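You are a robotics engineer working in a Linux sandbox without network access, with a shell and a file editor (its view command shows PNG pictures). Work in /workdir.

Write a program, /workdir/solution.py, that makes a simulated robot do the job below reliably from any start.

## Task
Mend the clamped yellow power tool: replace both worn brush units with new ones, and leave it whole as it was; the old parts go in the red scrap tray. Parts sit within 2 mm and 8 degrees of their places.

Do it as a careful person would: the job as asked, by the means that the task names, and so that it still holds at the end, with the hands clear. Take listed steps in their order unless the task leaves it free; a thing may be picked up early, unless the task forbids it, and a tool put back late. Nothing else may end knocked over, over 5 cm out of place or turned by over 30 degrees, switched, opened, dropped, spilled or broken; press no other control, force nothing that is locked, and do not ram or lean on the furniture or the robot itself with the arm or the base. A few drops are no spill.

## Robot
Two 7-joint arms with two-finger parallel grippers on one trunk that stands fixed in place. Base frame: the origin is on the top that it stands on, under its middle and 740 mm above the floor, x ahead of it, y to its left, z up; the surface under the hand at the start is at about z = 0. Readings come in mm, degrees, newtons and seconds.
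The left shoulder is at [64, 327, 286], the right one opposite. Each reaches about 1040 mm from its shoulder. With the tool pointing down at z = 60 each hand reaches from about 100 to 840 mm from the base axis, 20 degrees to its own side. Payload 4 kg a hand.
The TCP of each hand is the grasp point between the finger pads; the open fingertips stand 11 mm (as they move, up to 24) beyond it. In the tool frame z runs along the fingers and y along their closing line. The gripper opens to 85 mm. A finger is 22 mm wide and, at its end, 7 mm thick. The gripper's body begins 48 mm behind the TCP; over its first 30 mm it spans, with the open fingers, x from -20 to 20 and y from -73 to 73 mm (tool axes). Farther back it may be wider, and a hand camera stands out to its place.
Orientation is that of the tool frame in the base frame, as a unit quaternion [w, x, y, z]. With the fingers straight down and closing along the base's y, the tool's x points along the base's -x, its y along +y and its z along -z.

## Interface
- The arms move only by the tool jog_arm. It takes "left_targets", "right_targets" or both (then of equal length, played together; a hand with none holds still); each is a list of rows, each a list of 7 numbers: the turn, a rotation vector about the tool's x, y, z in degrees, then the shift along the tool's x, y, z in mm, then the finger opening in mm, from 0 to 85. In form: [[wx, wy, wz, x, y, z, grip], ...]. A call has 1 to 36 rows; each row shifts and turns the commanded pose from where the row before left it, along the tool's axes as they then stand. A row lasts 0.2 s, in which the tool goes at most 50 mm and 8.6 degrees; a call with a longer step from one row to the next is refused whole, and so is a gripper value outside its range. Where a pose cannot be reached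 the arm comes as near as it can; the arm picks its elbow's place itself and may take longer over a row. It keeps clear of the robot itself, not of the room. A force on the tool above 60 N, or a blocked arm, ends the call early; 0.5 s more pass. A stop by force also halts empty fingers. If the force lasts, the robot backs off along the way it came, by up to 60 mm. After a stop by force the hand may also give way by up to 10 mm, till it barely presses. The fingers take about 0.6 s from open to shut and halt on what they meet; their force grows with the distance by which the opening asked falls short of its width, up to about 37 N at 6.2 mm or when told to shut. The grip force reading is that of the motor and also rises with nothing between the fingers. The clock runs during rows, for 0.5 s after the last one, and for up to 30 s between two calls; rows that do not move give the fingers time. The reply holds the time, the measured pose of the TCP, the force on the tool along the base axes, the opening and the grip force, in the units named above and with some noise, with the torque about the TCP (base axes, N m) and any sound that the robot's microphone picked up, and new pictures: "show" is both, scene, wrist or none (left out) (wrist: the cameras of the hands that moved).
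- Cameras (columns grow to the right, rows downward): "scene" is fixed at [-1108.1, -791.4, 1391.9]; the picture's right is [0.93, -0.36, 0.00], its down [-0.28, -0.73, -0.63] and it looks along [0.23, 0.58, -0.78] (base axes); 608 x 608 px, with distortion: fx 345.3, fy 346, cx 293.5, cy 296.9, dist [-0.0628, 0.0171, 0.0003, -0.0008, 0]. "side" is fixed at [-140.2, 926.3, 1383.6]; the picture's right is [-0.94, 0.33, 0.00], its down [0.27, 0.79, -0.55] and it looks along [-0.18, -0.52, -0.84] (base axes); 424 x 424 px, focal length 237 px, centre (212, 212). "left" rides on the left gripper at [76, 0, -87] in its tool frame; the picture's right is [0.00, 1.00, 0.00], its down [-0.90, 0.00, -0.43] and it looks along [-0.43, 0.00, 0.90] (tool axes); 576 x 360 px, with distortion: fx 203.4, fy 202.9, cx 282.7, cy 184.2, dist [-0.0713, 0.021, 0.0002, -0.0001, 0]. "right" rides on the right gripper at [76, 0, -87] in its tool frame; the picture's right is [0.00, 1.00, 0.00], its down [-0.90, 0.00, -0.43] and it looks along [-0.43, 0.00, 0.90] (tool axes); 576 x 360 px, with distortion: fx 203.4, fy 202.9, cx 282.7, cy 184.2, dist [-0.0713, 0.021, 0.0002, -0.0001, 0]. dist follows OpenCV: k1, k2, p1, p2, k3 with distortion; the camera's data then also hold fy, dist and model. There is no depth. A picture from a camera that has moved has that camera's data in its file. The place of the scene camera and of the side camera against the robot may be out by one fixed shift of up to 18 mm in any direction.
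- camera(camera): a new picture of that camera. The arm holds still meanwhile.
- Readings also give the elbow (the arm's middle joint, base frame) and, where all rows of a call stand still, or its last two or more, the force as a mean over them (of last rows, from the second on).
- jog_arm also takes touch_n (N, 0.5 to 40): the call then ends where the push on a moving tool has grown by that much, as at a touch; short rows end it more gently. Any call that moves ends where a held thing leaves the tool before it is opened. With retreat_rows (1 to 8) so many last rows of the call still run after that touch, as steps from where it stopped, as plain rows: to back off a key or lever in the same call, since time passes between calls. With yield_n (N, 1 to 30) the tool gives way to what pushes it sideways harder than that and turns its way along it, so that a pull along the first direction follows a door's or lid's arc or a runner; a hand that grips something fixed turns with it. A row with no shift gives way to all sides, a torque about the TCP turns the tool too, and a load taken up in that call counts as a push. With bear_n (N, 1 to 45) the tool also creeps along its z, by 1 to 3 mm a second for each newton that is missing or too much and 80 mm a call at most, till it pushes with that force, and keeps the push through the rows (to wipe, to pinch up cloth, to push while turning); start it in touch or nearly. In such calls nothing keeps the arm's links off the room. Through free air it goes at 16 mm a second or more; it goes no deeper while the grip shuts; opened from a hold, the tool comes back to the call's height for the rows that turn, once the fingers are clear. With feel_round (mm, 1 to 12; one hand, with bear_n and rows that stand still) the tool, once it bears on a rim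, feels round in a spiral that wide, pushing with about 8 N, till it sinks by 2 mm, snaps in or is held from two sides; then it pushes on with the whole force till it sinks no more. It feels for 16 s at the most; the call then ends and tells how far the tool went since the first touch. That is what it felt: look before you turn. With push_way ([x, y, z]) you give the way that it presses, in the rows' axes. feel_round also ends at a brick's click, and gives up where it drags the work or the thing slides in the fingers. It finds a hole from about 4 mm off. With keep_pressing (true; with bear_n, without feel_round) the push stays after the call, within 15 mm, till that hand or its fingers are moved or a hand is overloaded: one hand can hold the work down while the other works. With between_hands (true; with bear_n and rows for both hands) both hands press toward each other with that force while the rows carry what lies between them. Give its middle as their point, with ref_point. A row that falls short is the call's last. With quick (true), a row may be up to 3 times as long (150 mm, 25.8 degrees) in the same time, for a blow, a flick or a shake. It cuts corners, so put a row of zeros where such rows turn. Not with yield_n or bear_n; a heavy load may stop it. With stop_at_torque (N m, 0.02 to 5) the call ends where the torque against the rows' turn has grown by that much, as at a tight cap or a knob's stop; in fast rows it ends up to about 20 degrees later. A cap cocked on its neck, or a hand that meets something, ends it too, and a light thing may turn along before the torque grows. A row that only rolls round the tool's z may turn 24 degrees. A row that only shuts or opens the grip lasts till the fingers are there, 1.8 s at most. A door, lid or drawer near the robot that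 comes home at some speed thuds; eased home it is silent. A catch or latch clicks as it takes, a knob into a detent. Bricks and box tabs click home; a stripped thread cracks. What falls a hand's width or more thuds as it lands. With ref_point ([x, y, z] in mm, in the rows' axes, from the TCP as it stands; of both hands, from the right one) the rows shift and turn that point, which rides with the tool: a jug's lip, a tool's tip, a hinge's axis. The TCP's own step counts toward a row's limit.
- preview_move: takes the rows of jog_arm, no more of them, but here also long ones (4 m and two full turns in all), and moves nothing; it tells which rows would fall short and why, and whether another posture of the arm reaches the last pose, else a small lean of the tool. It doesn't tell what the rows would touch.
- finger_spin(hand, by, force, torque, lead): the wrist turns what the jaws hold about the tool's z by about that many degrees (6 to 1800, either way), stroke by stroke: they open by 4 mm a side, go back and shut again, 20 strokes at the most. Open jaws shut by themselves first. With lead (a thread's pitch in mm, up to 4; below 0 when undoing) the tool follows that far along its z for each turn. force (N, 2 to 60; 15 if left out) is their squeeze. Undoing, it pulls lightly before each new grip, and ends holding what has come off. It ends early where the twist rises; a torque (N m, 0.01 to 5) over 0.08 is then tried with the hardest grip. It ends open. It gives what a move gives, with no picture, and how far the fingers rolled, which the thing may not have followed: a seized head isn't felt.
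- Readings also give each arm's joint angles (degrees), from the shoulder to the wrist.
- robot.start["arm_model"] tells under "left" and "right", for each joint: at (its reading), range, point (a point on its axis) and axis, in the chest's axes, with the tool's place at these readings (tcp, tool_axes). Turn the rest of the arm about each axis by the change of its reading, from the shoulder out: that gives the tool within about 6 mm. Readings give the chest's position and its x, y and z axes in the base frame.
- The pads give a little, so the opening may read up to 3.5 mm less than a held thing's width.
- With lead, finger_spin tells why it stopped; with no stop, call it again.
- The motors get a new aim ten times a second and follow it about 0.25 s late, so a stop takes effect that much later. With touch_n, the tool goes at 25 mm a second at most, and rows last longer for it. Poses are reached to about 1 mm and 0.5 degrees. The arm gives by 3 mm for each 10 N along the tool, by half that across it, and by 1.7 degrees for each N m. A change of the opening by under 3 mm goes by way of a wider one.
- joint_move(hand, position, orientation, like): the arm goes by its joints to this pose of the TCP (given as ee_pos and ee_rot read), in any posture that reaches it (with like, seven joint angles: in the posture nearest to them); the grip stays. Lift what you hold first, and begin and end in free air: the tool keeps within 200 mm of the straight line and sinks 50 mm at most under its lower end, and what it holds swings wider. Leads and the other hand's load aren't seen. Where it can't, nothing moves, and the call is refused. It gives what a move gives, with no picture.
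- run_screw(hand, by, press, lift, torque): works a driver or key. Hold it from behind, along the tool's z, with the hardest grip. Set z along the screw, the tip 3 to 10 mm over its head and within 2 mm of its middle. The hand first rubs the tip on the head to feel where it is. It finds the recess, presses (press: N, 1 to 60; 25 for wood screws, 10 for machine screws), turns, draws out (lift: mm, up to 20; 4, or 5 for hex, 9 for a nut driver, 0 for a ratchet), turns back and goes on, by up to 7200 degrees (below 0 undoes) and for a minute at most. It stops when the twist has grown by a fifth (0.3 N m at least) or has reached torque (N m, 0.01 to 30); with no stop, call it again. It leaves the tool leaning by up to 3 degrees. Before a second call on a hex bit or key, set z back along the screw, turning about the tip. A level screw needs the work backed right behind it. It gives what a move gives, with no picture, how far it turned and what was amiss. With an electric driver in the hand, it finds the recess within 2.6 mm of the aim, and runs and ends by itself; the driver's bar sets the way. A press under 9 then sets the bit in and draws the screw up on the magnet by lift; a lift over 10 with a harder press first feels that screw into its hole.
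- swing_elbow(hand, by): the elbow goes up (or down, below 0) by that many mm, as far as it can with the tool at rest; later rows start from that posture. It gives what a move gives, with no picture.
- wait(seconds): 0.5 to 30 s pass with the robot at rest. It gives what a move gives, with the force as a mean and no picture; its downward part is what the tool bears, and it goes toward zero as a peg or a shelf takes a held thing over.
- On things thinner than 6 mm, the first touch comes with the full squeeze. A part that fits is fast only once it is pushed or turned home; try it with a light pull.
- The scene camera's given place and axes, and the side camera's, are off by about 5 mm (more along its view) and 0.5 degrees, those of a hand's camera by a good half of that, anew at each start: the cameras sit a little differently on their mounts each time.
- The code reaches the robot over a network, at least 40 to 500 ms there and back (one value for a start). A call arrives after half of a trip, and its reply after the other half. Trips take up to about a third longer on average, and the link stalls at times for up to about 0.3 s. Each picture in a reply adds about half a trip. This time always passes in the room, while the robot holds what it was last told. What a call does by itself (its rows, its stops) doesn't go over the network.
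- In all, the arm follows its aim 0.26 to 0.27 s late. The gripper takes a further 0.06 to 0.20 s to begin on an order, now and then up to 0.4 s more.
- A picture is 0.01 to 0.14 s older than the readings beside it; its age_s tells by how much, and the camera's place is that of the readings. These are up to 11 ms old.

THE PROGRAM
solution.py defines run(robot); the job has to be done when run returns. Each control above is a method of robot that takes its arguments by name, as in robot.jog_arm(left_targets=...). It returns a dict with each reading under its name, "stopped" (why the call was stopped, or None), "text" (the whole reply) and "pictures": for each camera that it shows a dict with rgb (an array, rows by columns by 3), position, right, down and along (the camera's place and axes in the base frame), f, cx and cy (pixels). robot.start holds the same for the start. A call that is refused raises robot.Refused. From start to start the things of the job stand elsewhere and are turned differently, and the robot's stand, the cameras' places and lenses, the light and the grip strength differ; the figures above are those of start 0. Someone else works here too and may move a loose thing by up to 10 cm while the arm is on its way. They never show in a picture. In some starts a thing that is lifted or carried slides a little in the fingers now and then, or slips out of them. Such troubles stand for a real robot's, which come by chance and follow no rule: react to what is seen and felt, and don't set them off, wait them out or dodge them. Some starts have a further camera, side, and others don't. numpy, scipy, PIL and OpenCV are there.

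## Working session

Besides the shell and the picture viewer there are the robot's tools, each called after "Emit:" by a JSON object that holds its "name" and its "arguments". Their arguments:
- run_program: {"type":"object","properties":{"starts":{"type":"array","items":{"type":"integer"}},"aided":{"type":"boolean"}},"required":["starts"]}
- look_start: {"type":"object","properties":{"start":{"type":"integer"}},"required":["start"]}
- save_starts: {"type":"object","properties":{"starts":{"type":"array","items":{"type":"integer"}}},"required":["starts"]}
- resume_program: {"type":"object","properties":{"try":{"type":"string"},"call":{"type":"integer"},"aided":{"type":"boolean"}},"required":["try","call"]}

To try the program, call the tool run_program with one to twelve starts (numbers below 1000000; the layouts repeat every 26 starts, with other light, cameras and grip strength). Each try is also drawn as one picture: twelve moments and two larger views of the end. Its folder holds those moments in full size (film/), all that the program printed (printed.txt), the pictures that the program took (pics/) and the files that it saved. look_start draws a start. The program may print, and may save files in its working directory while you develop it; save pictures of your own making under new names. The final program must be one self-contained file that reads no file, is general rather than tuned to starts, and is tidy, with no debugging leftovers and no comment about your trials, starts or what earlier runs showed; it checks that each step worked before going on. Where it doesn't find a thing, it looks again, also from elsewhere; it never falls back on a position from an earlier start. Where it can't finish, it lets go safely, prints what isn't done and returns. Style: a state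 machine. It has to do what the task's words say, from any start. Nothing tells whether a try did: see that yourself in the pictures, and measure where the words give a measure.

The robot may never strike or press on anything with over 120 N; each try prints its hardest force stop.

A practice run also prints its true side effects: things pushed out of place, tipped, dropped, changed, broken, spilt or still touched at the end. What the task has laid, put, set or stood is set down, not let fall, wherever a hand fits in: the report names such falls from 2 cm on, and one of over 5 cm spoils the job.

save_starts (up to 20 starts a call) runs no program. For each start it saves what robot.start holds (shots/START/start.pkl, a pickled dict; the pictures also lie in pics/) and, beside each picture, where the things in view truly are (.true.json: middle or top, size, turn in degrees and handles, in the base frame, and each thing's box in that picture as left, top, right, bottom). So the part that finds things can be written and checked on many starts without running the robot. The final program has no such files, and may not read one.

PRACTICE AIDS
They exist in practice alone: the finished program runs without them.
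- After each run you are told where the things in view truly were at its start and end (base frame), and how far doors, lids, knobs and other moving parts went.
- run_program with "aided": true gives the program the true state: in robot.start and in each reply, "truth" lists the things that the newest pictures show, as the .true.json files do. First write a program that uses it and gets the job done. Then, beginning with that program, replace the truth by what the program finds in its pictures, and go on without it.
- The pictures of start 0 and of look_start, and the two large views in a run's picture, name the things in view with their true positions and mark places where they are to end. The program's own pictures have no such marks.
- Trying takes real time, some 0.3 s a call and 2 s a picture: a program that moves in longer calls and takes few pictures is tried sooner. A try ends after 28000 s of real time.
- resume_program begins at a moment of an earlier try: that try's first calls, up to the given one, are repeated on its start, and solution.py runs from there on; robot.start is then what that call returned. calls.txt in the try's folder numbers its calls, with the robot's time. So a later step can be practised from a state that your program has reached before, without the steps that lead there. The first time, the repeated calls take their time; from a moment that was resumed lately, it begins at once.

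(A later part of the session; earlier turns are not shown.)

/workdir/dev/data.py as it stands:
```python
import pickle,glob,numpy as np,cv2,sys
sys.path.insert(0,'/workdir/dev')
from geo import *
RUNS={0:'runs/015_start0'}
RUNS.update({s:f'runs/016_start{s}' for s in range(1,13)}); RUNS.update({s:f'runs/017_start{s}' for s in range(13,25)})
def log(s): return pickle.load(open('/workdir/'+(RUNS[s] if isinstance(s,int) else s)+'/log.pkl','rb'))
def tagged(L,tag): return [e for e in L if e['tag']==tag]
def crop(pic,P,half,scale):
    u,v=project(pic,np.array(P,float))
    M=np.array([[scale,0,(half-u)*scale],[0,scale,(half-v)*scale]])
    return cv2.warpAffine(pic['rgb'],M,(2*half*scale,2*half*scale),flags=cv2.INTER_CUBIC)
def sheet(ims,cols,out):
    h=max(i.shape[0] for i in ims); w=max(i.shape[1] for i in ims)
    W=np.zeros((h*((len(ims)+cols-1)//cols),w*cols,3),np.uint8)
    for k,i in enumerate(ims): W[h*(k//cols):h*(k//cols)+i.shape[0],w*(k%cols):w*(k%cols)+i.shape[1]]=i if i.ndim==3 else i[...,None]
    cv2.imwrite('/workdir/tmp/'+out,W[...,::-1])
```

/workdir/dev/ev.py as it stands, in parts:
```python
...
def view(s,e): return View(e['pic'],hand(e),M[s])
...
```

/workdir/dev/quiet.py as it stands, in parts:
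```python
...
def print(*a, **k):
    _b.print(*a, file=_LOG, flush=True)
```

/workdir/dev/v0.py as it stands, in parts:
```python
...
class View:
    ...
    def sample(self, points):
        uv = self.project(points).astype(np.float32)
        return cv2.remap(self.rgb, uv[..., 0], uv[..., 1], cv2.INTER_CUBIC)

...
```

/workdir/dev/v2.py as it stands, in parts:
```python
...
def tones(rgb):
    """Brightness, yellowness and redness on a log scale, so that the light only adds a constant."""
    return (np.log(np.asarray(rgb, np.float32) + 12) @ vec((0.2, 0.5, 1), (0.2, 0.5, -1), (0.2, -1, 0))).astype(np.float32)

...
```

View /workdir/tmp/m1.png

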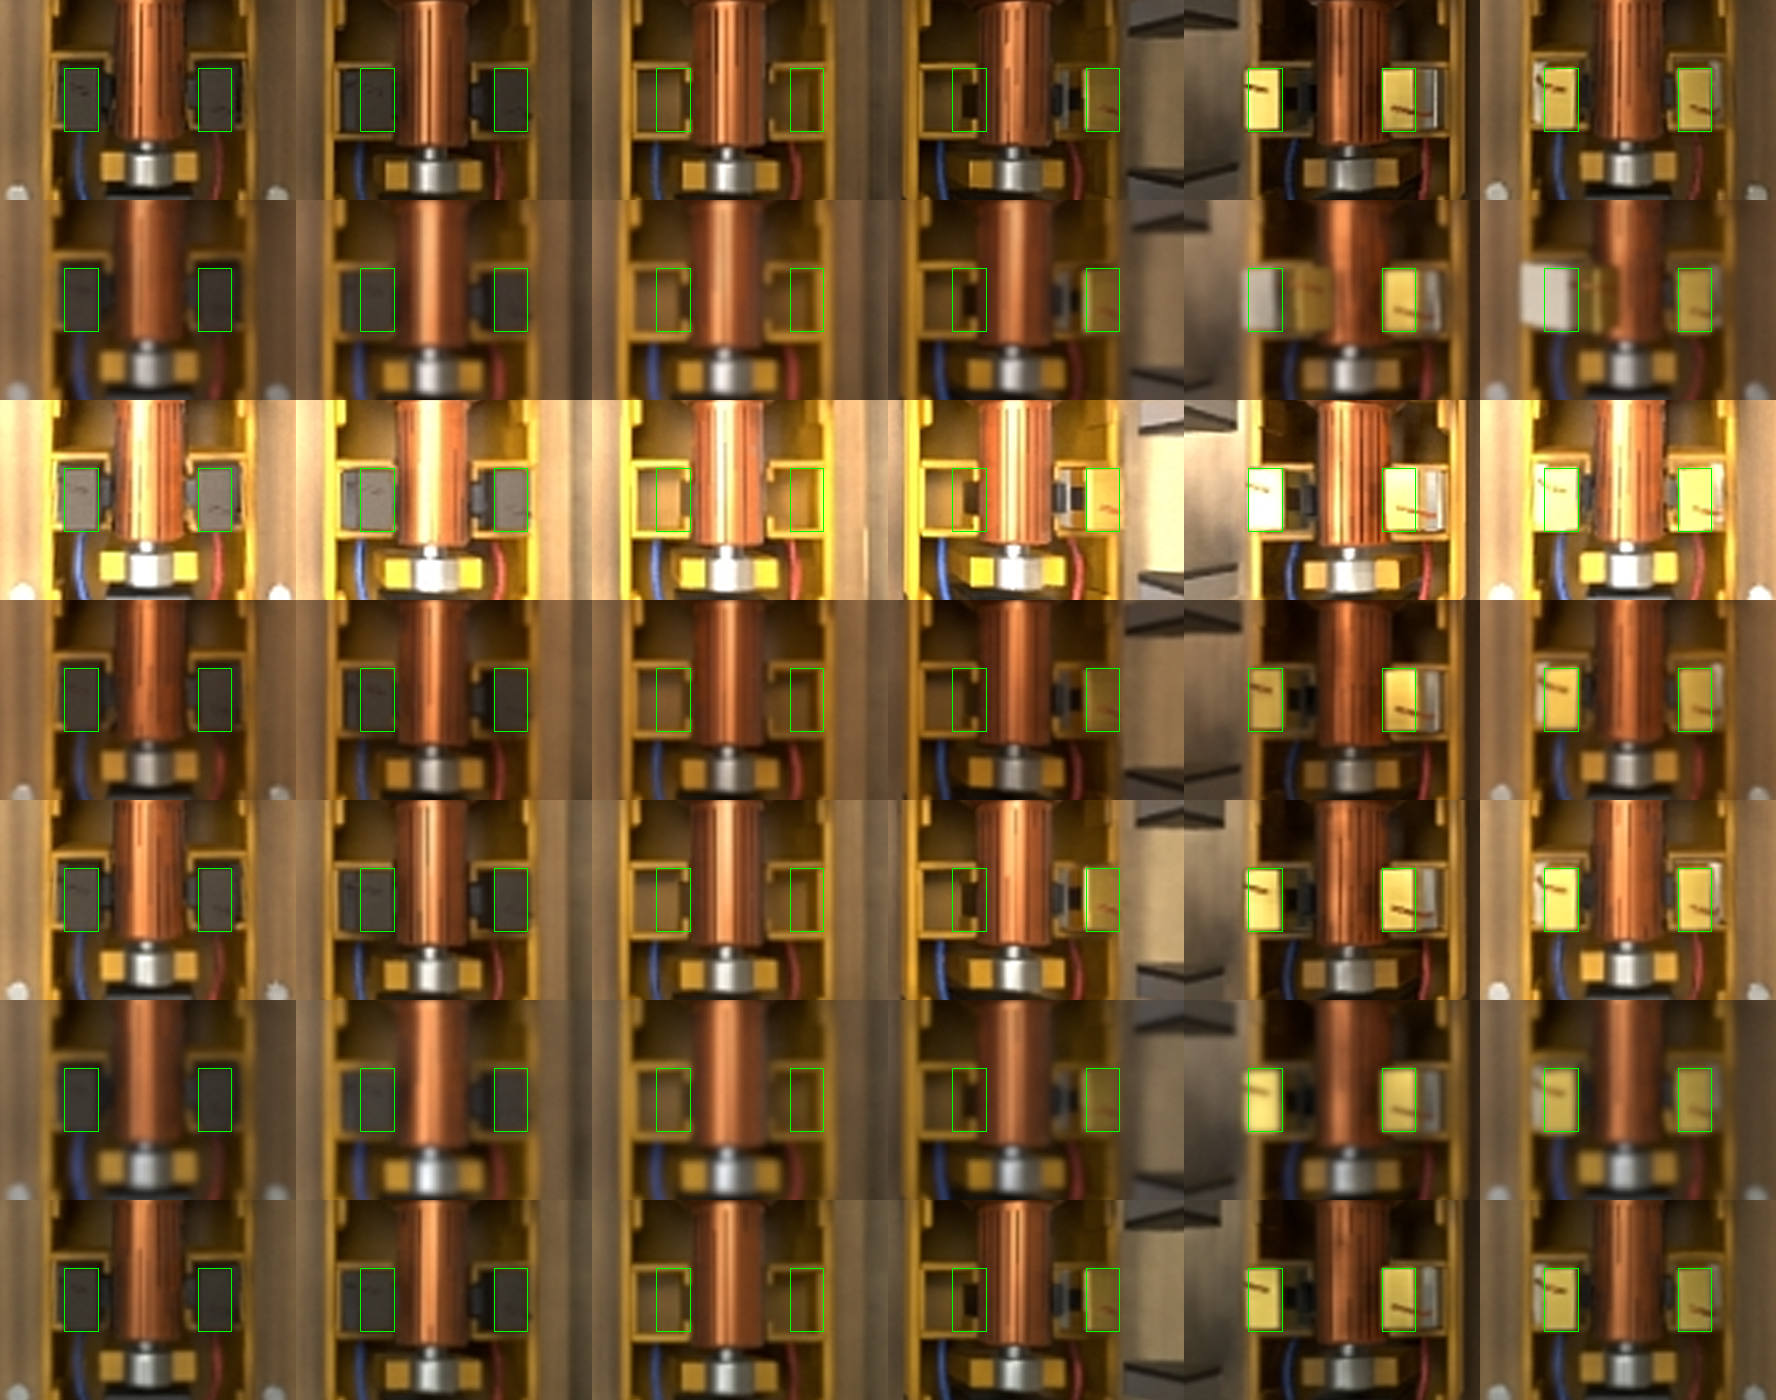

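```bash
cd /workdir/dev; grep -n -B4 -A7 RIM ../runs/016_start2/log.txt ../runs/016_start10/log.txt ../runs/016_start3/log.txt -h | grep -v " T " | cut -c1-250; grep -h -A2 RIM ../runs/01[67]*/log.txt | grep -v RIM | awk 'NR%3==2' | cut -c1-300; cat > c15.py <<'E'
from ev import *
for s in range(25):
    L=log(s); o=[]
    for e in (tagged(L,'open')[0],*tagged(L,'empty'),*tagged(L,'both_in')):
        v=view(s,e)
        for x in (134.4,167.6):
            g=np.mgrid[-2:2.1:0.5,-5:5.1:0.5].transpose(1,2,0)+(x,17)
            o.append(np.median(v.sample(np.concatenate([g,0*g[...,:1]+71],-1)).reshape(-1,3),0).astype(int))
        g=np.mgrid[-8:8.1:1,-4:4.1:1].transpose(1,2,0)+(151,60)
        o.append(np.median(v.sample(np.concatenate([g,0*g[...,:1]+84],-1)).reshape(-1,3),0).astype(int)); o.append('|')
    print(s,*o)
E
python c15.py
```

```text
189-t194.8 aim [129.8  16.5  83.5] err [  4.8 -11.6  15.7] [0.1 0.5 0.1] f [-2.2  0.2  1.4] open 16.2 27.6 stopped in row 10 (right hand): the force on the tool changed by as much as was asked; the commanded pose now lies on the row's line, as far al
190:RIM
191-t195.9 aim [134.1   8.9  83.1] err [ 1.1 -3.  17.3] [0.2 0.1 0.2] f [-3.6 -1.   2.5] open 16.2 27.6  
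192-t210.0 aim [134.1   8.9  83.1] err [-5.2  5.7 14.9] [-0.3 -0.   0.6] f [-1.2 -2.5  8.3] open 16.2 28.3  
193-t211.7 aim [128.9  14.6  93. ] err [1.6 1.9 1.9] [ 0.1 -0.   0.7] f [0.3 0.5 1.2] open 16.2 27.4 stopped in row 5 (right hand): the force on the tool changed by as much as was asked; the commanded pose now lies on the row's line, as far along as 
--
135-t123.8 aim [172.3  15.3 102.2] err [-1.2  1.  -0.3] [0.2 0.1 0.3] f [-0.3  1.  -0.1] open 15.8 36.6  
138-t125.5 aim [171.7  16.5  83.5] err [-0.2 -0.1 15.3] [ 0.2 -0.1  0.1] f [1.4 0.2 0. ] open 15.8 37.5 stopped in row 5 (right hand): the force on the tool changed by as much as was asked; the commanded pose now lies on the row's line, as far along 
139:RIM
140-t126.3 aim [172.2  15.5 100.2] err [-2.   1.4 -0.5] [ 0.1 -0.   0.1] f [-0.3  0.6 -0.5] open 15.8 36.6  
141-t134.4 aim [172.2  15.5 100.2] err [  1.1   2.5 -12.6] [-0.5  0.8  0.5] f [-0.2  0.6  1.1] open 15.8 36.5 stopped in row 4 (right hand): it sank and bears again, or is held from two sides; the commanded pose is now the measured one 
142-t136.2 aim [173.3  18.   82.6] err [0.1 0.  5. ] [-0.  -0.  -0.1] f [-0.4 -1.5  1.1] open 15.8 36.5 stopped in row 5 (right hand): the force on the tool changed by as much as was asked; the commanded pose now lies on the row's line, as far along 
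145-t137.5 aim [173.3  18.   87.6] err [0.1 0.  0. ] [-0.  -0.  -0.1] f [ 0.5 -0.6  0. ] open 28.2 0.1  
146-t139.1 aim [173.3  18.  117.6] err [0.2 1.  0.2] [-0.2  0.1 -0.1] f [0.1 0.5 0.4] open 28.2 0.0  
--
191-t172.8 aim [129.8  16.5  83.5] err [ 1.2 -0.5 14.1] [-0.  -0.3 -0.3] f [ 0.5  0.4 -0.6] open 16.1 33.2 stopped in row 6 (right hand): the force on the tool changed by as much as was asked; the commanded pose now lies on the row's line, as far alo
192:RIM
193-t173.6 aim [127.3  21.2  96. ] err [ 3.1 -6.5  2.6] [-0.2 -0.3 -0.3] f [ 0.1 -0.2 -0.6] open 16.1 33.7  
194-t191.8 aim [127.3  21.2  96. ] err [ 2.  -5.  -9.2] [ 0.4 -0.8  0.1] f [8.6 5.2 5.4] open 16.1 33.7  
195-t193.6 aim [129.3  16.2  81.8] err [0.1 0.1 5.1] [ 0.4 -1.   0. ] f [-0.1  1.2  0.7] open 16.1 33.4 stopped in row 5 (right hand): the force on the tool changed by as much as was asked; the commanded pose now lies on the row's line, as far along 
--
146-t123.9 aim [171.5  16.2 100.7] err [0.  0.4 1.1] [ 0.1 -0.3  0.4] f [-0.6 -0.2  0. ] open 16.3 29.6  
149-t125.2 aim [171.7  16.5  83.5] err [ 0.5  0.4 17.6] [ 0.2 -0.4  0.3] f [1.6 0.6 2.6] open 16.3 30.1 stopped in row 3 (right hand): the force on the tool changed by as much as was asked; the commanded pose now lies on the row's line, as far along 
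150:RIM
151-t126.0 aim [171.5  16.2 102.6] err [-2.  -0.2 -0.3] [ 0.1 -0.3  0.4] f [ 0.5 -0.2 -0.1] open 16.3 30.5  
152-t131.7 aim [171.5  16.2 102.6] err [  1.2   0.  -13.4] [ 0.7 -0.2 -0.2] f [-0.1  0.7  0.7] open 16.3 29.8 stopped in row 4 (right hand): it sank and bears again, or is held from two sides; the commanded pose is now the measured one 
153-t133.3 aim [172.7  16.2  84.2] err [0.5 1.  5. ] [-0.1  0.  -0. ] f [ 0.2 -1.8 10.8] open 16.3 30.2  
156-t135.3 aim [172.7  16.2  84.2] err [0.5 0.9 5.1] [0.  0.1 0. ] f [ 0.5 -0.5 -0.7] open 28.1 0.0  
157-t136.9 aim [172.7  16.2 114.2] err [0.6 0.1 0.3] [0.2 0.2 0.1] f [ 1.1  0.4 -0.8] open 28.1 0.0  
--
202-t168.6 aim [129.8  16.5  83.5] err [ 0.4  0.9 11.4] [ 0.4  0.1 -0.4] f [2.4 0.1 0.2] open 16.1 30.0 stopped in row 6 (right hand): the force on the tool changed by as much as was asked; the commanded pose now lies on the row's line, as far along 
203:RIM
204-t169.4 aim [129.2  16.5  96.4] err [-0.1  1.2 -0.2] [ 0.3  0.1 -0.4] f [ 2.4 -1.3  0.3] open 16.1 29.6  
205-t172.2 aim [129.2  16.5  96.4] err [ 0.9  0.7 -9.9] [ 0.6  0.2 -0.3] f [ 0.1 -0.8  1.5] open 16.1 30.4 stopped in row 4 (right hand): it sank and bears again, or is held from two sides; the commanded pose is now the measured one 
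206-t174.1 aim [130.1  17.2  81.5] err [0. 0. 5.] [0. 0. 0.] f [ 0.  -0.2  1.8] open 16.1 30.0 stopped in row 5 (right hand): the force on the tool changed by as much as was asked; the commanded pose now lies on the row's line, as far along as the to
t134.4 aim [172.2  15.5 100.2] err [  1.1   2.5 -12.6] [-0.5  0.8  0.5] f [-0.2  0.6  1.1] open 15.8 36.5 stopped in row 4 (right hand): it sank and bears again, or is held from two sides; the commanded pose is now the measured one 
t191.8 aim [127.3  21.2  96. ] err [ 2.  -5.  -9.2] [ 0.4 -0.8  0.1] f [8.6 5.2 5.4] open 16.1 33.7  
t210.0 aim [134.1   8.9  83.1] err [-5.2  5.7 14.9] [-0.3 -0.   0.6] f [-1.2 -2.5  8.3] open 16.2 28.3  
t131.7 aim [171.5  16.2 102.6] err [  1.2   0.  -13.4] [ 0.7 -0.2 -0.2] f [-0.1  0.7  0.7] open 16.3 29.8 stopped in row 4 (right hand): it sank and bears again, or is held from two sides; the commanded pose is now the measured one 
t172.2 aim [129.2  16.5  96.4] err [ 0.9  0.7 -9.9] [ 0.6  0.2 -0.3] f [ 0.1 -0.8  1.5] open 16.1 30.4 stopped in row 4 (right hand): it sank and bears again, or is held from two sides; the commanded pose is now the measured one 
t199.3 aim [126.8  21.4  95.7] err [ 2.4 -4.1 -9. ] [-0.9 -0.5 -0.2] f [1.2 0.  1.4] open 16.0 24.1 stopped in row 4 (right hand): it sank and bears again, or is held from two sides; the commanded pose is now the measured one 
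t169.8 aim [171.8  16.8  98.5] err [  0.    0.6 -12.4] [-0.3  0.9  1.1] f [-1.1 -0.3  1.3] open 15.9 21.1 stopped in row 4 (right hand): it sank and bears again, or is held from two sides; the commanded pose is now the measured one 
t179.1 aim [172.3  16.7  99.7] err [  1.7  -0.1 -12. ] [0.3 0.9 0.6] f [ 0.  -0.3  0.8] open 16.0 35.3 stopped in row 4 (right hand): it sank and bears again, or is held from two sides; the commanded pose is now the measured one 
t243.2 aim [129.   21.4  97.8] err [  2.6  -5.  -11. ] [0.3 0.6 0.6] f [-0.9  0.8  1. ] open 16.1 21.4 stopped in row 4 (right hand): it sank and bears again, or is held from two sides; the commanded pose is now the measured one 
t138.6 aim [171.9  16.1  97.2] err [ -1.1  -0.3 -10.5] [ 1.5 -0.4  0.2] f [-0.1  0.7  0.6] open 16.3 22.8 stopped in row 4 (right hand): it sank and bears again, or is held from two sides; the commanded pose is now the measured one 
t170.7 aim [130.5  16.2  96.6] err [  0.8   0.3 -10.2] [0.3 0.8 0.5] f [ 0.6 -0.4  1. ] open 16.0 28.3 stopped in row 4 (right hand): it sank and bears again, or is held from two sides; the commanded pose is now the measured one 
0 [79 71 61] [74 65 57] [222 160  45] | [127  93  52] [99 63 20] [202 146  41] | [241 205  99] [190 154  70] [203 146  40] |
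1 [70 63 52] [67 58 49] [194 136  34] | [110  81  42] [87 60 18] [184 131  34] | [216 178  80] [178 145  62] [179 126  30] |
2 [66 56 48] [58 49 42] [173 119  29] | [117  81  41] [106  69  18] [199 138  37] | [208 195 176] [172 137  62] [170 117  29] |
3 [73 63 52] [68 58 49] [204 140  35] | [131  95  50] [106  68  15] [219 153  42] | [251 203  93] [201 160  69] [205 141  35] |
4 [77 73 66] [75 69 63] [221 166  46] | [131  99  55] [112  79  23] [229 173  51] | [255 232 118] [215 183  86] [233 176  50] |
5 [79 67 53] [71 60 47] [211 146  33] | [144 101  49] [115  69  11] [223 154  37] | [255 226 109] [230 184  80] [226 156  36] |
6 [148 132 116] [142 126 112] [255 255  86] | [238 175  94] [194 134  43] [255 255  84] | [255 255 184] [255 254 144] [255 255  83] |
7 [76 64 49] [70 57 45] [212 144  32] | [124  85  41] [100  61  14] [207 141  32] | [232 190  85] [189 147  60] [197 134  28] |
8 [69 57 45] [64 53 42] [198 133  32] | [119  82  42] [88 55 15] [190 128  31] | [243 194  85] [192 149  63] [200 135  33] |
9 [57 50 41] [54 47 39] [167 116  26] | [103  73  35] [82 51 11] [174 121  30] | [215 176  78] [180 146  62] [184 129  31] |
10 [63 54 46] [58 50 43] [176 120  29] | [98 70 33] [82 52  8] [170 117  30] | [196 159  74] [159 126  55] [163 111  26] |
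11 [71 64 54] [65 59 49] [198 144  37] | [117  85  43] [93 62 20] [185 134  35] | [212 183  86] [172 141  61] [178 129  33] |
12 [68 60 50] [65 57 48] [193 140  35] | [132  96  50] [93 60 16] [201 146  38] | [231 206 106] [195 161  70] [205 148  37] |
13 [86 76 64] [82 71 60] [236 169  43] | [133  98  51] [104  67  18] [214 153  40] | [255 241 118] [234 191  88] [239 172  44] |
14 [60 56 49] [55 50 45] [169 123  33] | [108  82  46] [87 59 16] [181 132  37] | [199 170  82] [159 134  61] [161 116  31] |
15 [63 60 51] [61 57 49] [186 138  35] | [93 73 37] [76 53 11] [171 127  34] | [196 170  78] [164 139  61] [172 127  31] |
16 [71 64 54] [65 58 49] [191 138  35] | [106  80  43] [85 57 14] [177 128  33] |
17 [74 64 51] [72 62 50] [209 146  34] | [138  99  48] [114  75  16] [224 157  40] | [225 184  80] [179 144  59] [193 135  31] |
18 [58 54 45] [54 49 42] [172 126  32] | [106  81  44] [85 57 12] [180 133  36] | [195 167  76] [152 129  56] [160 117  30] |
19 [55 48 38] [52 45 36] [164 114  27] | [104  74  37] [84 54 14] [175 123  30] | [210 171  76] [166 133  56] [179 125  31] |
20 [94 84 71] [92 81 70] [254 186  49] | [148 109  58] [117  76  22] [232 169  46] | [255 248 128] [242 198  90] [250 181  48] |
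21 [55 50 43] [50 44 38] [157 109  27] | [91 68 37] [72 48 12] [156 109  29] |
22 [64 53 42] [60 49 39] [188 127  30] | [123  86  43] [86 51 12] [197 134  33] | [230 183  80] [176 137  57] [192 130  30] |
23 [72 61 49] [70 58 48] [198 135  32] | [133  91  44] [102  65  15] [209 143  35] | [250 204  94] [209 163  70] [216 148  36] |
24 [53 47 41] [52 46 40] [158 111  27] | [95 70 37] [80 54 14] [167 118  31] | [204 171  80] [172 141  62] [176 123  31] |
```

```bash
cd /workdir/dev; for s in 2 10 1; do grep -v " T " ../runs/016_start$s/log.txt | grep -n -B4 -A8 "aim \[130.   30.  135" | cut -c1-150; echo; done
```

```text
(no output)
```

```bash
cd /workdir/dev; for s in 2 10 1; do grep -v " T " ../runs/016_start$s/log.txt | grep  -B3 -A12 -E "aim \[130\. +30\. +135" | cut -c1-150; echo; done;  grep -v " T " ../runs/016_start2/log.txt | tail -50 | cut -c1-150
```

```text
t170.6 aim [ -6.2 244.9  29.6] err [  8.8 -16.   14.5] [0.  0.  0.1] f [-0.2 -1.1  0. ] open 16.2 28.1  
t173.1 aim [  2.9 229.   85. ] err [  9.1 -16.3  14.9] [0.  0.  0.1] f [0.2 0.2 0.3] open 16.2 27.8  
t176.8 aim [110.  70. 130.] err [  9.4 -15.8  14.4] [-0.1 -0.2  0.2] f [ 0.   0.5 -1. ] open 16.2 27.2  
t180.8 aim [130.  30. 135.] err [  9.2 -15.1  15.3] [0.1 0.1 0.1] f [-0.5 -0.4 -0.4] open 16.2 27.3  
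t184.9 aim [129.8  16.5 116.5] err [  9.5 -16.6  13.8] [0.  0.  0.3] f [-0.3 -0.1 -0.4] open 16.2 27.2  
t187.3 aim [129.8  16.5 101.5] err [  9.4 -16.4  14.2] [-0.1 -0.   0.3] f [-0.3  0.2 -0.6] open 16.2 27.8  
t188.3 aim [122.3  29.6  90.1] err [  8.5 -15.5  13.3] [-0.2  0.   0. ] f [-0.9 -0.5 -0.4] open 16.2 28.2  
t189.4 aim [121.5  31.5  88.6] err [  8.8 -15.7  13.6] [-0.2  0.  -0.1] f [ 0.6 -0.3  0.2] open 16.2 27.9  
t190.4 aim [121.1  32.1  88.1] err [  9.3 -16.4  14.1] [-0.2 -0.  -0.3] f [-0.3  0.  -0.6] open 16.2 27.8  
t191.5 aim [120.6  32.7  87.5] err [  9.3 -15.5  13.5] [-0.2 -0.   0.1] f [-1.1 -1.4  0.3] open 16.2 27.9  
t194.8 aim [129.8  16.5  83.5] err [  4.8 -11.6  15.7] [0.1 0.5 0.1] f [-2.2  0.2  1.4] open 16.2 27.6 stopped in row 10 (right hand): the force on th
RIM
t195.9 aim [134.1   8.9  83.1] err [ 1.1 -3.  17.3] [0.2 0.1 0.2] f [-3.6 -1.   2.5] open 16.2 27.6  
t210.0 aim [134.1   8.9  83.1] err [-5.2  5.7 14.9] [-0.3 -0.   0.6] f [-1.2 -2.5  8.3] open 16.2 28.3  
t211.7 aim [128.9  14.6  93. ] err [1.6 1.9 1.9] [ 0.1 -0.   0.7] f [0.3 0.5 1.2] open 16.2 27.4 stopped in row 5 (right hand): the force on the tool 
t213.5 aim [128.9  14.6  94.9] err [1.1 1.4 0.1] [ 0.1 -0.1  0.7] f [-0.4  0.5 -0.4] open 27.8 0.1  

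t153.5 aim [ 12.9 222.5  38.8] err [ 2.9 -5.   6. ] [ 0.1 -0.3 -0.2] f [0.3 0.9 1.2] open 16.1 32.8  
t155.4 aim [ 15.9 217.   85. ] err [ 3.5 -5.2  6.1] [-0.1 -0.1 -0.1] f [-0.7  0.1  0.3] open 16.1 33.4  
t158.5 aim [110.  70. 130.] err [ 2.5 -5.1  5.8] [-0.  -0.1 -0.3] f [-0.2  0.7 -0.1] open 16.1 33.5  
t162.3 aim [130.  30. 135.] err [ 2.1 -4.8  5.3] [-0.2 -0.1 -0.2] f [-0.1 -0.1 -0.2] open 16.1 33.8  
t166.1 aim [129.8  16.5 116.5] err [ 3.  -5.5  5.8] [ 0.1 -0.1 -0.3] f [-0.2  0.  -0.7] open 16.1 33.9  
t167.8 aim [129.8  16.5 101.5] err [ 2.5 -5.5  4.9] [ 0.  -0.1 -0.3] f [0.  0.2 0.4] open 16.1 32.8  
t168.6 aim [127.8  20.9  97.6] err [ 2.3 -5.5  5.3] [ 0.1 -0.2 -0.6] f [ 0.1  0.4 -0.7] open 16.1 33.3  
t169.4 aim [127.6  21.8  96.5] err [ 2.  -5.2  5.4] [ 0.2 -0.3 -0.1] f [ 0.   0.  -0.9] open 16.1 33.5  
t170.2 aim [127.7  21.7  96.1] err [ 3.  -5.4  5.6] [-0.3 -0.1 -0. ] f [-0.2 -0.1 -0.2] open 16.1 33.3  
t171.0 aim [127.   21.9  96. ] err [ 2.7 -5.4  5.7] [-0.  -0.3 -0.4] f [-0.7  1.3 -0.5] open 16.1 33.6  
t172.8 aim [129.8  16.5  83.5] err [ 1.2 -0.5 14.1] [-0.  -0.3 -0.3] f [ 0.5  0.4 -0.6] open 16.1 33.2 stopped in row 6 (right hand): the force on the
RIM
t173.6 aim [127.3  21.2  96. ] err [ 3.1 -6.5  2.6] [-0.2 -0.3 -0.3] f [ 0.1 -0.2 -0.6] open 16.1 33.7  
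t191.8 aim [127.3  21.2  96. ] err [ 2.  -5.  -9.2] [ 0.4 -0.8  0.1] f [8.6 5.2 5.4] open 16.1 33.7  
t193.6 aim [129.3  16.2  81.8] err [0.1 0.1 5.1] [ 0.4 -1.   0. ] f [-0.1  1.2  0.7] open 16.1 33.4 stopped in row 5 (right hand): the force on the to
t194.9 aim [129.3  16.2  86.9] err [ 0.1  0.1 -0.1] [ 0.4 -1.   0. ] f [-0.2  0.4  0.1] open 28.1 0.0  

t146.6 aim [ 18.9 209.4  45.1] err [ 0.5 -0.2  0.1] [-0.2  0.1  0.2] f [-0.4 -0.2  0.6] open 16.1 27.4  
t148.5 aim [ 19.8 209.4  85. ] err [-0.7  1.6 -0.1] [-0.2  0.1  0.2] f [ 0.3 -0.5 -0.2] open 16.1 28.2  
t151.7 aim [110.  70. 130.] err [0.4 1.6 1.2] [-0.  -0.1  0.2] f [-0.1 -0.3 -0.1] open 16.1 27.7  
t155.5 aim [130.  30. 135.] err [-1.1  0.7  0.4] [0.2 0.  0.3] f [0.6 0.7 0.1] open 16.1 27.6  
t159.3 aim [129.8  16.5 116.5] err [ 0.2  1.3 -0.5] [ 0. -0.  0.] f [-0.2 -0.2  0.7] open 16.1 27.7  
t161.1 aim [129.8  16.5 101.5] err [ 0.   1.2 -0.7] [-0.1 -0.   0. ] f [-0.3 -0.3  0. ] open 16.1 28.2  
t161.9 aim [129.8  15.5 102.1] err [ 0.8  1.1 -0.1] [-0.1 -0.  -0. ] f [0.  0.4 0.1] open 16.1 27.2  
t162.7 aim [129.2  15.5 101.7] err [-0.1  0.5  0. ] [-0.1 -0.  -0. ] f [-0.1  1.   0.5] open 16.1 28.1  
t163.5 aim [129.7  15.9 101.5] err [ 0.8  0.6 -0.7] [-0.1 -0.  -0. ] f [ 0.7  0.  -0.3] open 16.1 27.3  
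t164.3 aim [129.2  15.9 102.1] err [ 0.   0.  -0.5] [-0.1 -0.  -0. ] f [-0.3 -0.2  0.2] open 16.1 28.0  
t167.0 aim [129.8  16.5  83.5] err [0.1 0.7 3.9] [-0.1 -0.1 -0. ] f [ 0.4 -0.1  0. ] open 16.1 27.7 stopped in row 10 (right hand): the force on the t
t168.6 aim [129.7  16.4  82.4] err [0.2 1.1 4.9] [-0.3 -0.  -0. ] f [-1.  -2.8 10.9] open 16.1 27.7  
t170.3 aim [129.7  16.4  82.4] err [0.2 0.9 4.9] [-0.2 -0.1 -0. ] f [-0.5  0.3 -0.4] open 28.0 0.1  
t171.9 aim [129.7  16.4 112.4] err [-0.5  2.3  0.1] [-0.  -0.1  0.1] f [ 0.1 -0.6  0.2] open 28.0 0.0  
t175.9 aim [140.   0. 160.] err [ 0.3  1.4 -0.4] [ 0.1 -0.2 -0.2] f [-0.2 -0.3  0.2] open 28.0 0.1  
t177.5 aim [151. -30. 150.] err [0.5 2.4 0.1] [ 0.1 -0.2 -0.2] f [-0.3 -0.6 -0.3] open 85.2 0.0  

t158.5 aim [ 29. 228.  90.] err [  8.5 -15.6  14.3] [0. 0. 0.] f [-0.5  0.   0.4] open 31.9 0.1  
t161.0 aim [  2.9 229.   65. ] err [  9.  -15.5  14.5] [0.  0.  0.3] f [ 0.7  0.3 -0.5] open 31.9 0.0  
t163.5 aim [  2.9 229.   45. ] err [  9.7 -16.   14.7] [0.  0.  0.1] f [ 0.8 -0.3 -0.4] open 31.9 0.0  
t164.6 aim [ -4.9 241.7  33.2] err [  9.4 -15.7  15.8] [0.  0.  0.2] f [-0.7 -0.2 -0.1] open 31.9 0.0  
t165.6 aim [ -6.2 244.1  30. ] err [  9.3 -16.2  15.3] [0.  0.  0.3] f [ 0.1 -0.6  0.6] open 31.9 0.1  
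t166.7 aim [ -6.4 245.   29.8] err [  9.1 -16.   15.5] [ 0.   0.  -0.2] f [0.6 0.3 0.2] open 31.9 0.0  
t167.7 aim [ -6.2 244.9  29.6] err [  8.8 -16.   14.4] [0.  0.  0.1] f [ 0.5 -0.6  0.1] open 31.9 0.0  
t169.3 aim [ -6.2 244.9  29.6] err [  8.8 -16.   14.5] [0.  0.  0.1] f [ 0.  -0.2  1.4] open 16.2 27.9  
t170.6 aim [ -6.2 244.9  29.6] err [  8.8 -16.   14.5] [0.  0.  0.1] f [-0.2 -1.1  0. ] open 16.2 28.1  
t173.1 aim [  2.9 229.   85. ] err [  9.1 -16.3  14.9] [0.  0.  0.1] f [0.2 0.2 0.3] open 16.2 27.8  
t176.8 aim [110.  70. 130.] err [  9.4 -15.8  14.4] [-0.1 -0.2  0.2] f [ 0.   0.5 -1. ] open 16.2 27.2  
t180.8 aim [130.  30. 135.] err [  9.2 -15.1  15.3] [0.1 0.1 0.1] f [-0.5 -0.4 -0.4] open 16.2 27.3  
t184.9 aim [129.8  16.5 116.5] err [  9.5 -16.6  13.8] [0.  0.  0.3] f [-0.3 -0.1 -0.4] open 16.2 27.2  
t187.3 aim [129.8  16.5 101.5] err [  9.4 -16.4  14.2] [-0.1 -0.   0.3] f [-0.3  0.2 -0.6] open 16.2 27.8  
t188.3 aim [122.3  29.6  90.1] err [  8.5 -15.5  13.3] [-0.2  0.   0. ] f [-0.9 -0.5 -0.4] open 16.2 28.2  
t189.4 aim [121.5  31.5  88.6] err [  8.8 -15.7  13.6] [-0.2  0.  -0.1] f [ 0.6 -0.3  0.2] open 16.2 27.9  
t190.4 aim [121.1  32.1  88.1] err [  9.3 -16.4  14.1] [-0.2 -0.  -0.3] f [-0.3  0.  -0.6] open 16.2 27.8  
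t191.5 aim [120.6  32.7  87.5] err [  9.3 -15.5  13.5] [-0.2 -0.   0.1] f [-1.1 -1.4  0.3] open 16.2 27.9  
t194.8 aim [129.8  16.5  83.5] err [  4.8 -11.6  15.7] [0.1 0.5 0.1] f [-2.2  0.2  1.4] open 16.2 27.6 stopped in row 10 (right hand): the force on th
RIM
t195.9 aim [134.1   8.9  83.1] err [ 1.1 -3.  17.3] [0.2 0.1 0.2] f [-3.6 -1.   2.5] open 16.2 27.6  
t210.0 aim [134.1   8.9  83.1] err [-5.2  5.7 14.9] [-0.3 -0.   0.6] f [-1.2 -2.5  8.3] open 16.2 28.3  
t211.7 aim [128.9  14.6  93. ] err [1.6 1.9 1.9] [ 0.1 -0.   0.7] f [0.3 0.5 1.2] open 16.2 27.4 stopped in row 5 (right hand): the force on the tool 
t213.5 aim [128.9  14.6  94.9] err [1.1 1.4 0.1] [ 0.1 -0.1  0.7] f [-0.4  0.5 -0.4] open 27.8 0.1  
t215.4 aim [128.9  14.6 124.9] err [1.4 1.2 0.6] [ 0.3 -0.1  0.9] f [ 0.2 -0.2  0.2] open 27.8 0.1  
t219.8 aim [140.   0. 160.] err [0.6 1.  1.1] [ 0.1 -0.2  0.9] f [-0.8  0.2 -0.1] open 27.8 0.1  
t221.6 aim [151. -30. 150.] err [1.3 1.1 0.5] [ 0.  -0.2  0.9] f [-0.4  0.3  0.2] open 85.3 0.0  
t226.1 aim [ 329.3 -330.5  172.3] err [ 5.6  3.9 -0.8] [ 0.  -0.2  0.9] f [-0.3 -0.6  0.1] open 85.3 0.0  
t228.9 aim [ 329. -331.   67.] err [ 6.1  4.3 -0.1] [ 0.  -0.2  0.9] f [ 0.  -0.2  0. ] open 85.3 0.0  
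t231.8 aim [ 329.3 -330.5   22. ] err [5.  3.4 0.8] [ 0.  -0.2  0.9] f [-0.3  0.3 -0.4] open 85.3 0.0  
t232.8 aim [ 325.3 -333.2   21.4] err [5.8 3.5 0. ] [-0.  -0.3  1. ] f [0.5 1.  0. ] open 85.3 0.1  
t233.8 aim [ 323.9 -333.9   21.8] err [6.2 3.5 1. ] [0.2 0.  0.7] f [-0.2  0.   0.3] open 85.3 0.0  
t234.8 aim [ 323.2 -333.9   21.2] err [5.5 4.2 1.1] [-0.3 -0.1  0.7] f [ 0.5  0.6 -0.7] open 85.3 0.0  
t235.8 aim [ 323.7 -334.6   21. ] err [5.3 3.4 0.4] [-0.2 -0.2  0.6] f [-0.3 -0.9 -0.5] open 85.3 0.1  
t237.4 aim [ 323.7 -334.6   21. ] err [5.6 3.4 0.6] [-0.2 -0.2  0.6] f [ 0.  -0.1  0.5] open 58.2 27.8  
t238.6 aim [ 323.7 -334.6   21. ] err [5.5 3.5 0.6] [-0.2 -0.2  0.6] f [0.8 0.3 0.1] open 58.2 27.9  
t241.1 aim [ 329.3 -330.5   72. ] err [5.5 4.8 1.1] [-0.2 -0.2  0.6] f [ 0.3 -0.2 -0.4] open 58.2 27.7  
t245.3 aim [151.1   1.6 113.7] err [0.8 1.3 0. ] [-0.1 -0.1  0.6] f [ 0.4 -0.4 -0.4] open 58.2 27.7  
t247.4 aim [151.1   4.6 104.7] err [0.  1.7 0.4] [-0.1 -0.1  0.6] f [ 1.1 -0.2  0.2] open 58.2 27.8  
t248.4 aim [151.1   3.2 104.4] err [0.5 1.2 0.6] [-0.1 -0.1  1.1] f [-0.2  0.1 -0.4] open 58.2 27.5  
t249.5 aim [150.7   3.4 104.1] err [ 0.   1.9 -0.1] [-0.4 -0.2  1.1] f [ 0.1 -0.8  0.1] open 58.2 28.2  
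t250.5 aim [151.    2.8 104.7] err [1.2 1.6 0.4] [-0.2  0.2  0.5] f [-1.   0.1 -0.5] open 58.2 27.5  
t251.6 aim [150.1   3.  104.4] err [0.3 1.1 0.6] [ 0.2 -0.1  0.8] f [-0.8  0.4 -0.7] open 58.2 28.2  
t253.9 aim [151.1   5.6  86.7] err [-0.6  0.   1. ] [-0.1 -0.2  0.8] f [-0.7 -2.8  1. ] open 58.2 27.6  
t255.3 aim [151.1   5.6  86.7] err [-0.5  0.   0.9] [-0.1 -0.2  0.8] f [ 0.1 -3.   0.9] open 58.2 28.1  
t258.9 aim [151.1   5.6  70.7] err [-0.1 -0.8  7. ] [-0.2 -0.1  0.7] f [-0.6 -2.3  1.6] open 58.2 27.4 stopped in row 11 (right hand): the force on th
t260.4 aim [151.1   5.6  77.7] err [-0.1 -0.8 -0.1] [-0.2 -0.1  0.7] f [-1.9 -4.8  1.2] open 58.2 28.3  
t262.8 aim [151.1   5.6  77.7] err [-0.2 -0.9 -0.1] [-0.2 -0.1  0.7] f [-0.1  0.   0.4] open 84.9 0.1  
t264.8 aim [151.1   5.6 123.7] err [0.4 1.7 0.6] [-0.1 -0.1  0.7] f [ 0.  -0.8  0. ] open 84.9 0.0  
t269.3 aim [230. -20. 250.] err [0.4 2.9 0. ] [ 0.1 -0.1  0.7] f [ 0.1  0.  -0.7] open 84.9 0.0  
```

```bash
cd /workdir/dev; cat > c16.py <<'E'
from ev import *
ims=[]
for s in (0,1,2,4,6,7,9,11,13,14,20,21):
    L=log(s); v=view(s,L[0])
    g=np.mgrid[0:500:3,-500:400:3].transpose(1,2,0); P=np.concatenate([g,0*g[...,:1]],-1)
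    im=v.sample(P); t=tones(cv2.GaussianBlur(im,(0,0),1.))
    seen=im.max(-1)>0
    d=t-np.median(t[seen],0)
    bad=(np.abs(d/(0.32,0.16,0.22))>1).any(-1)
    clear=cv2.distanceTransform(np.pad(~bad,1).astype(np.uint8),cv2.DIST_L2,5)[1:-1,1:-1]*3
    k=np.unravel_index(np.argmax(clear),clear.shape)
    print(s,P[k],clear[k])
    o=im.copy(); o[bad]=o[bad]//3; o[clear>70]=(0,255,0)
    ims+= [cv2.resize(x[::-1,::-1],None,fx=1.5,fy=1.5) for x in (im,o)]
sheet(ims,4,'m1.png')
E
python c16.py
```

```text
0 [ 378 -374    0] 121.08838
1 [ 378 -377    0] 121.67908
2 [ 210 -287    0] 121.725586
4 [ 378 -374    0] 121.67908
6 [ 225 -293    0] 117.600006
7 [ 378 -374    0] 121.08838
9 [ 378 -377    0] 121.08838
11 [ 210 -287    0] 123.0
13 [ 378 -374    0] 121.08838
14 [ 378 -374    0] 121.67908
20 [ 210 -287    0] 121.725586
21 [ 378 -374    0] 121.63258
```

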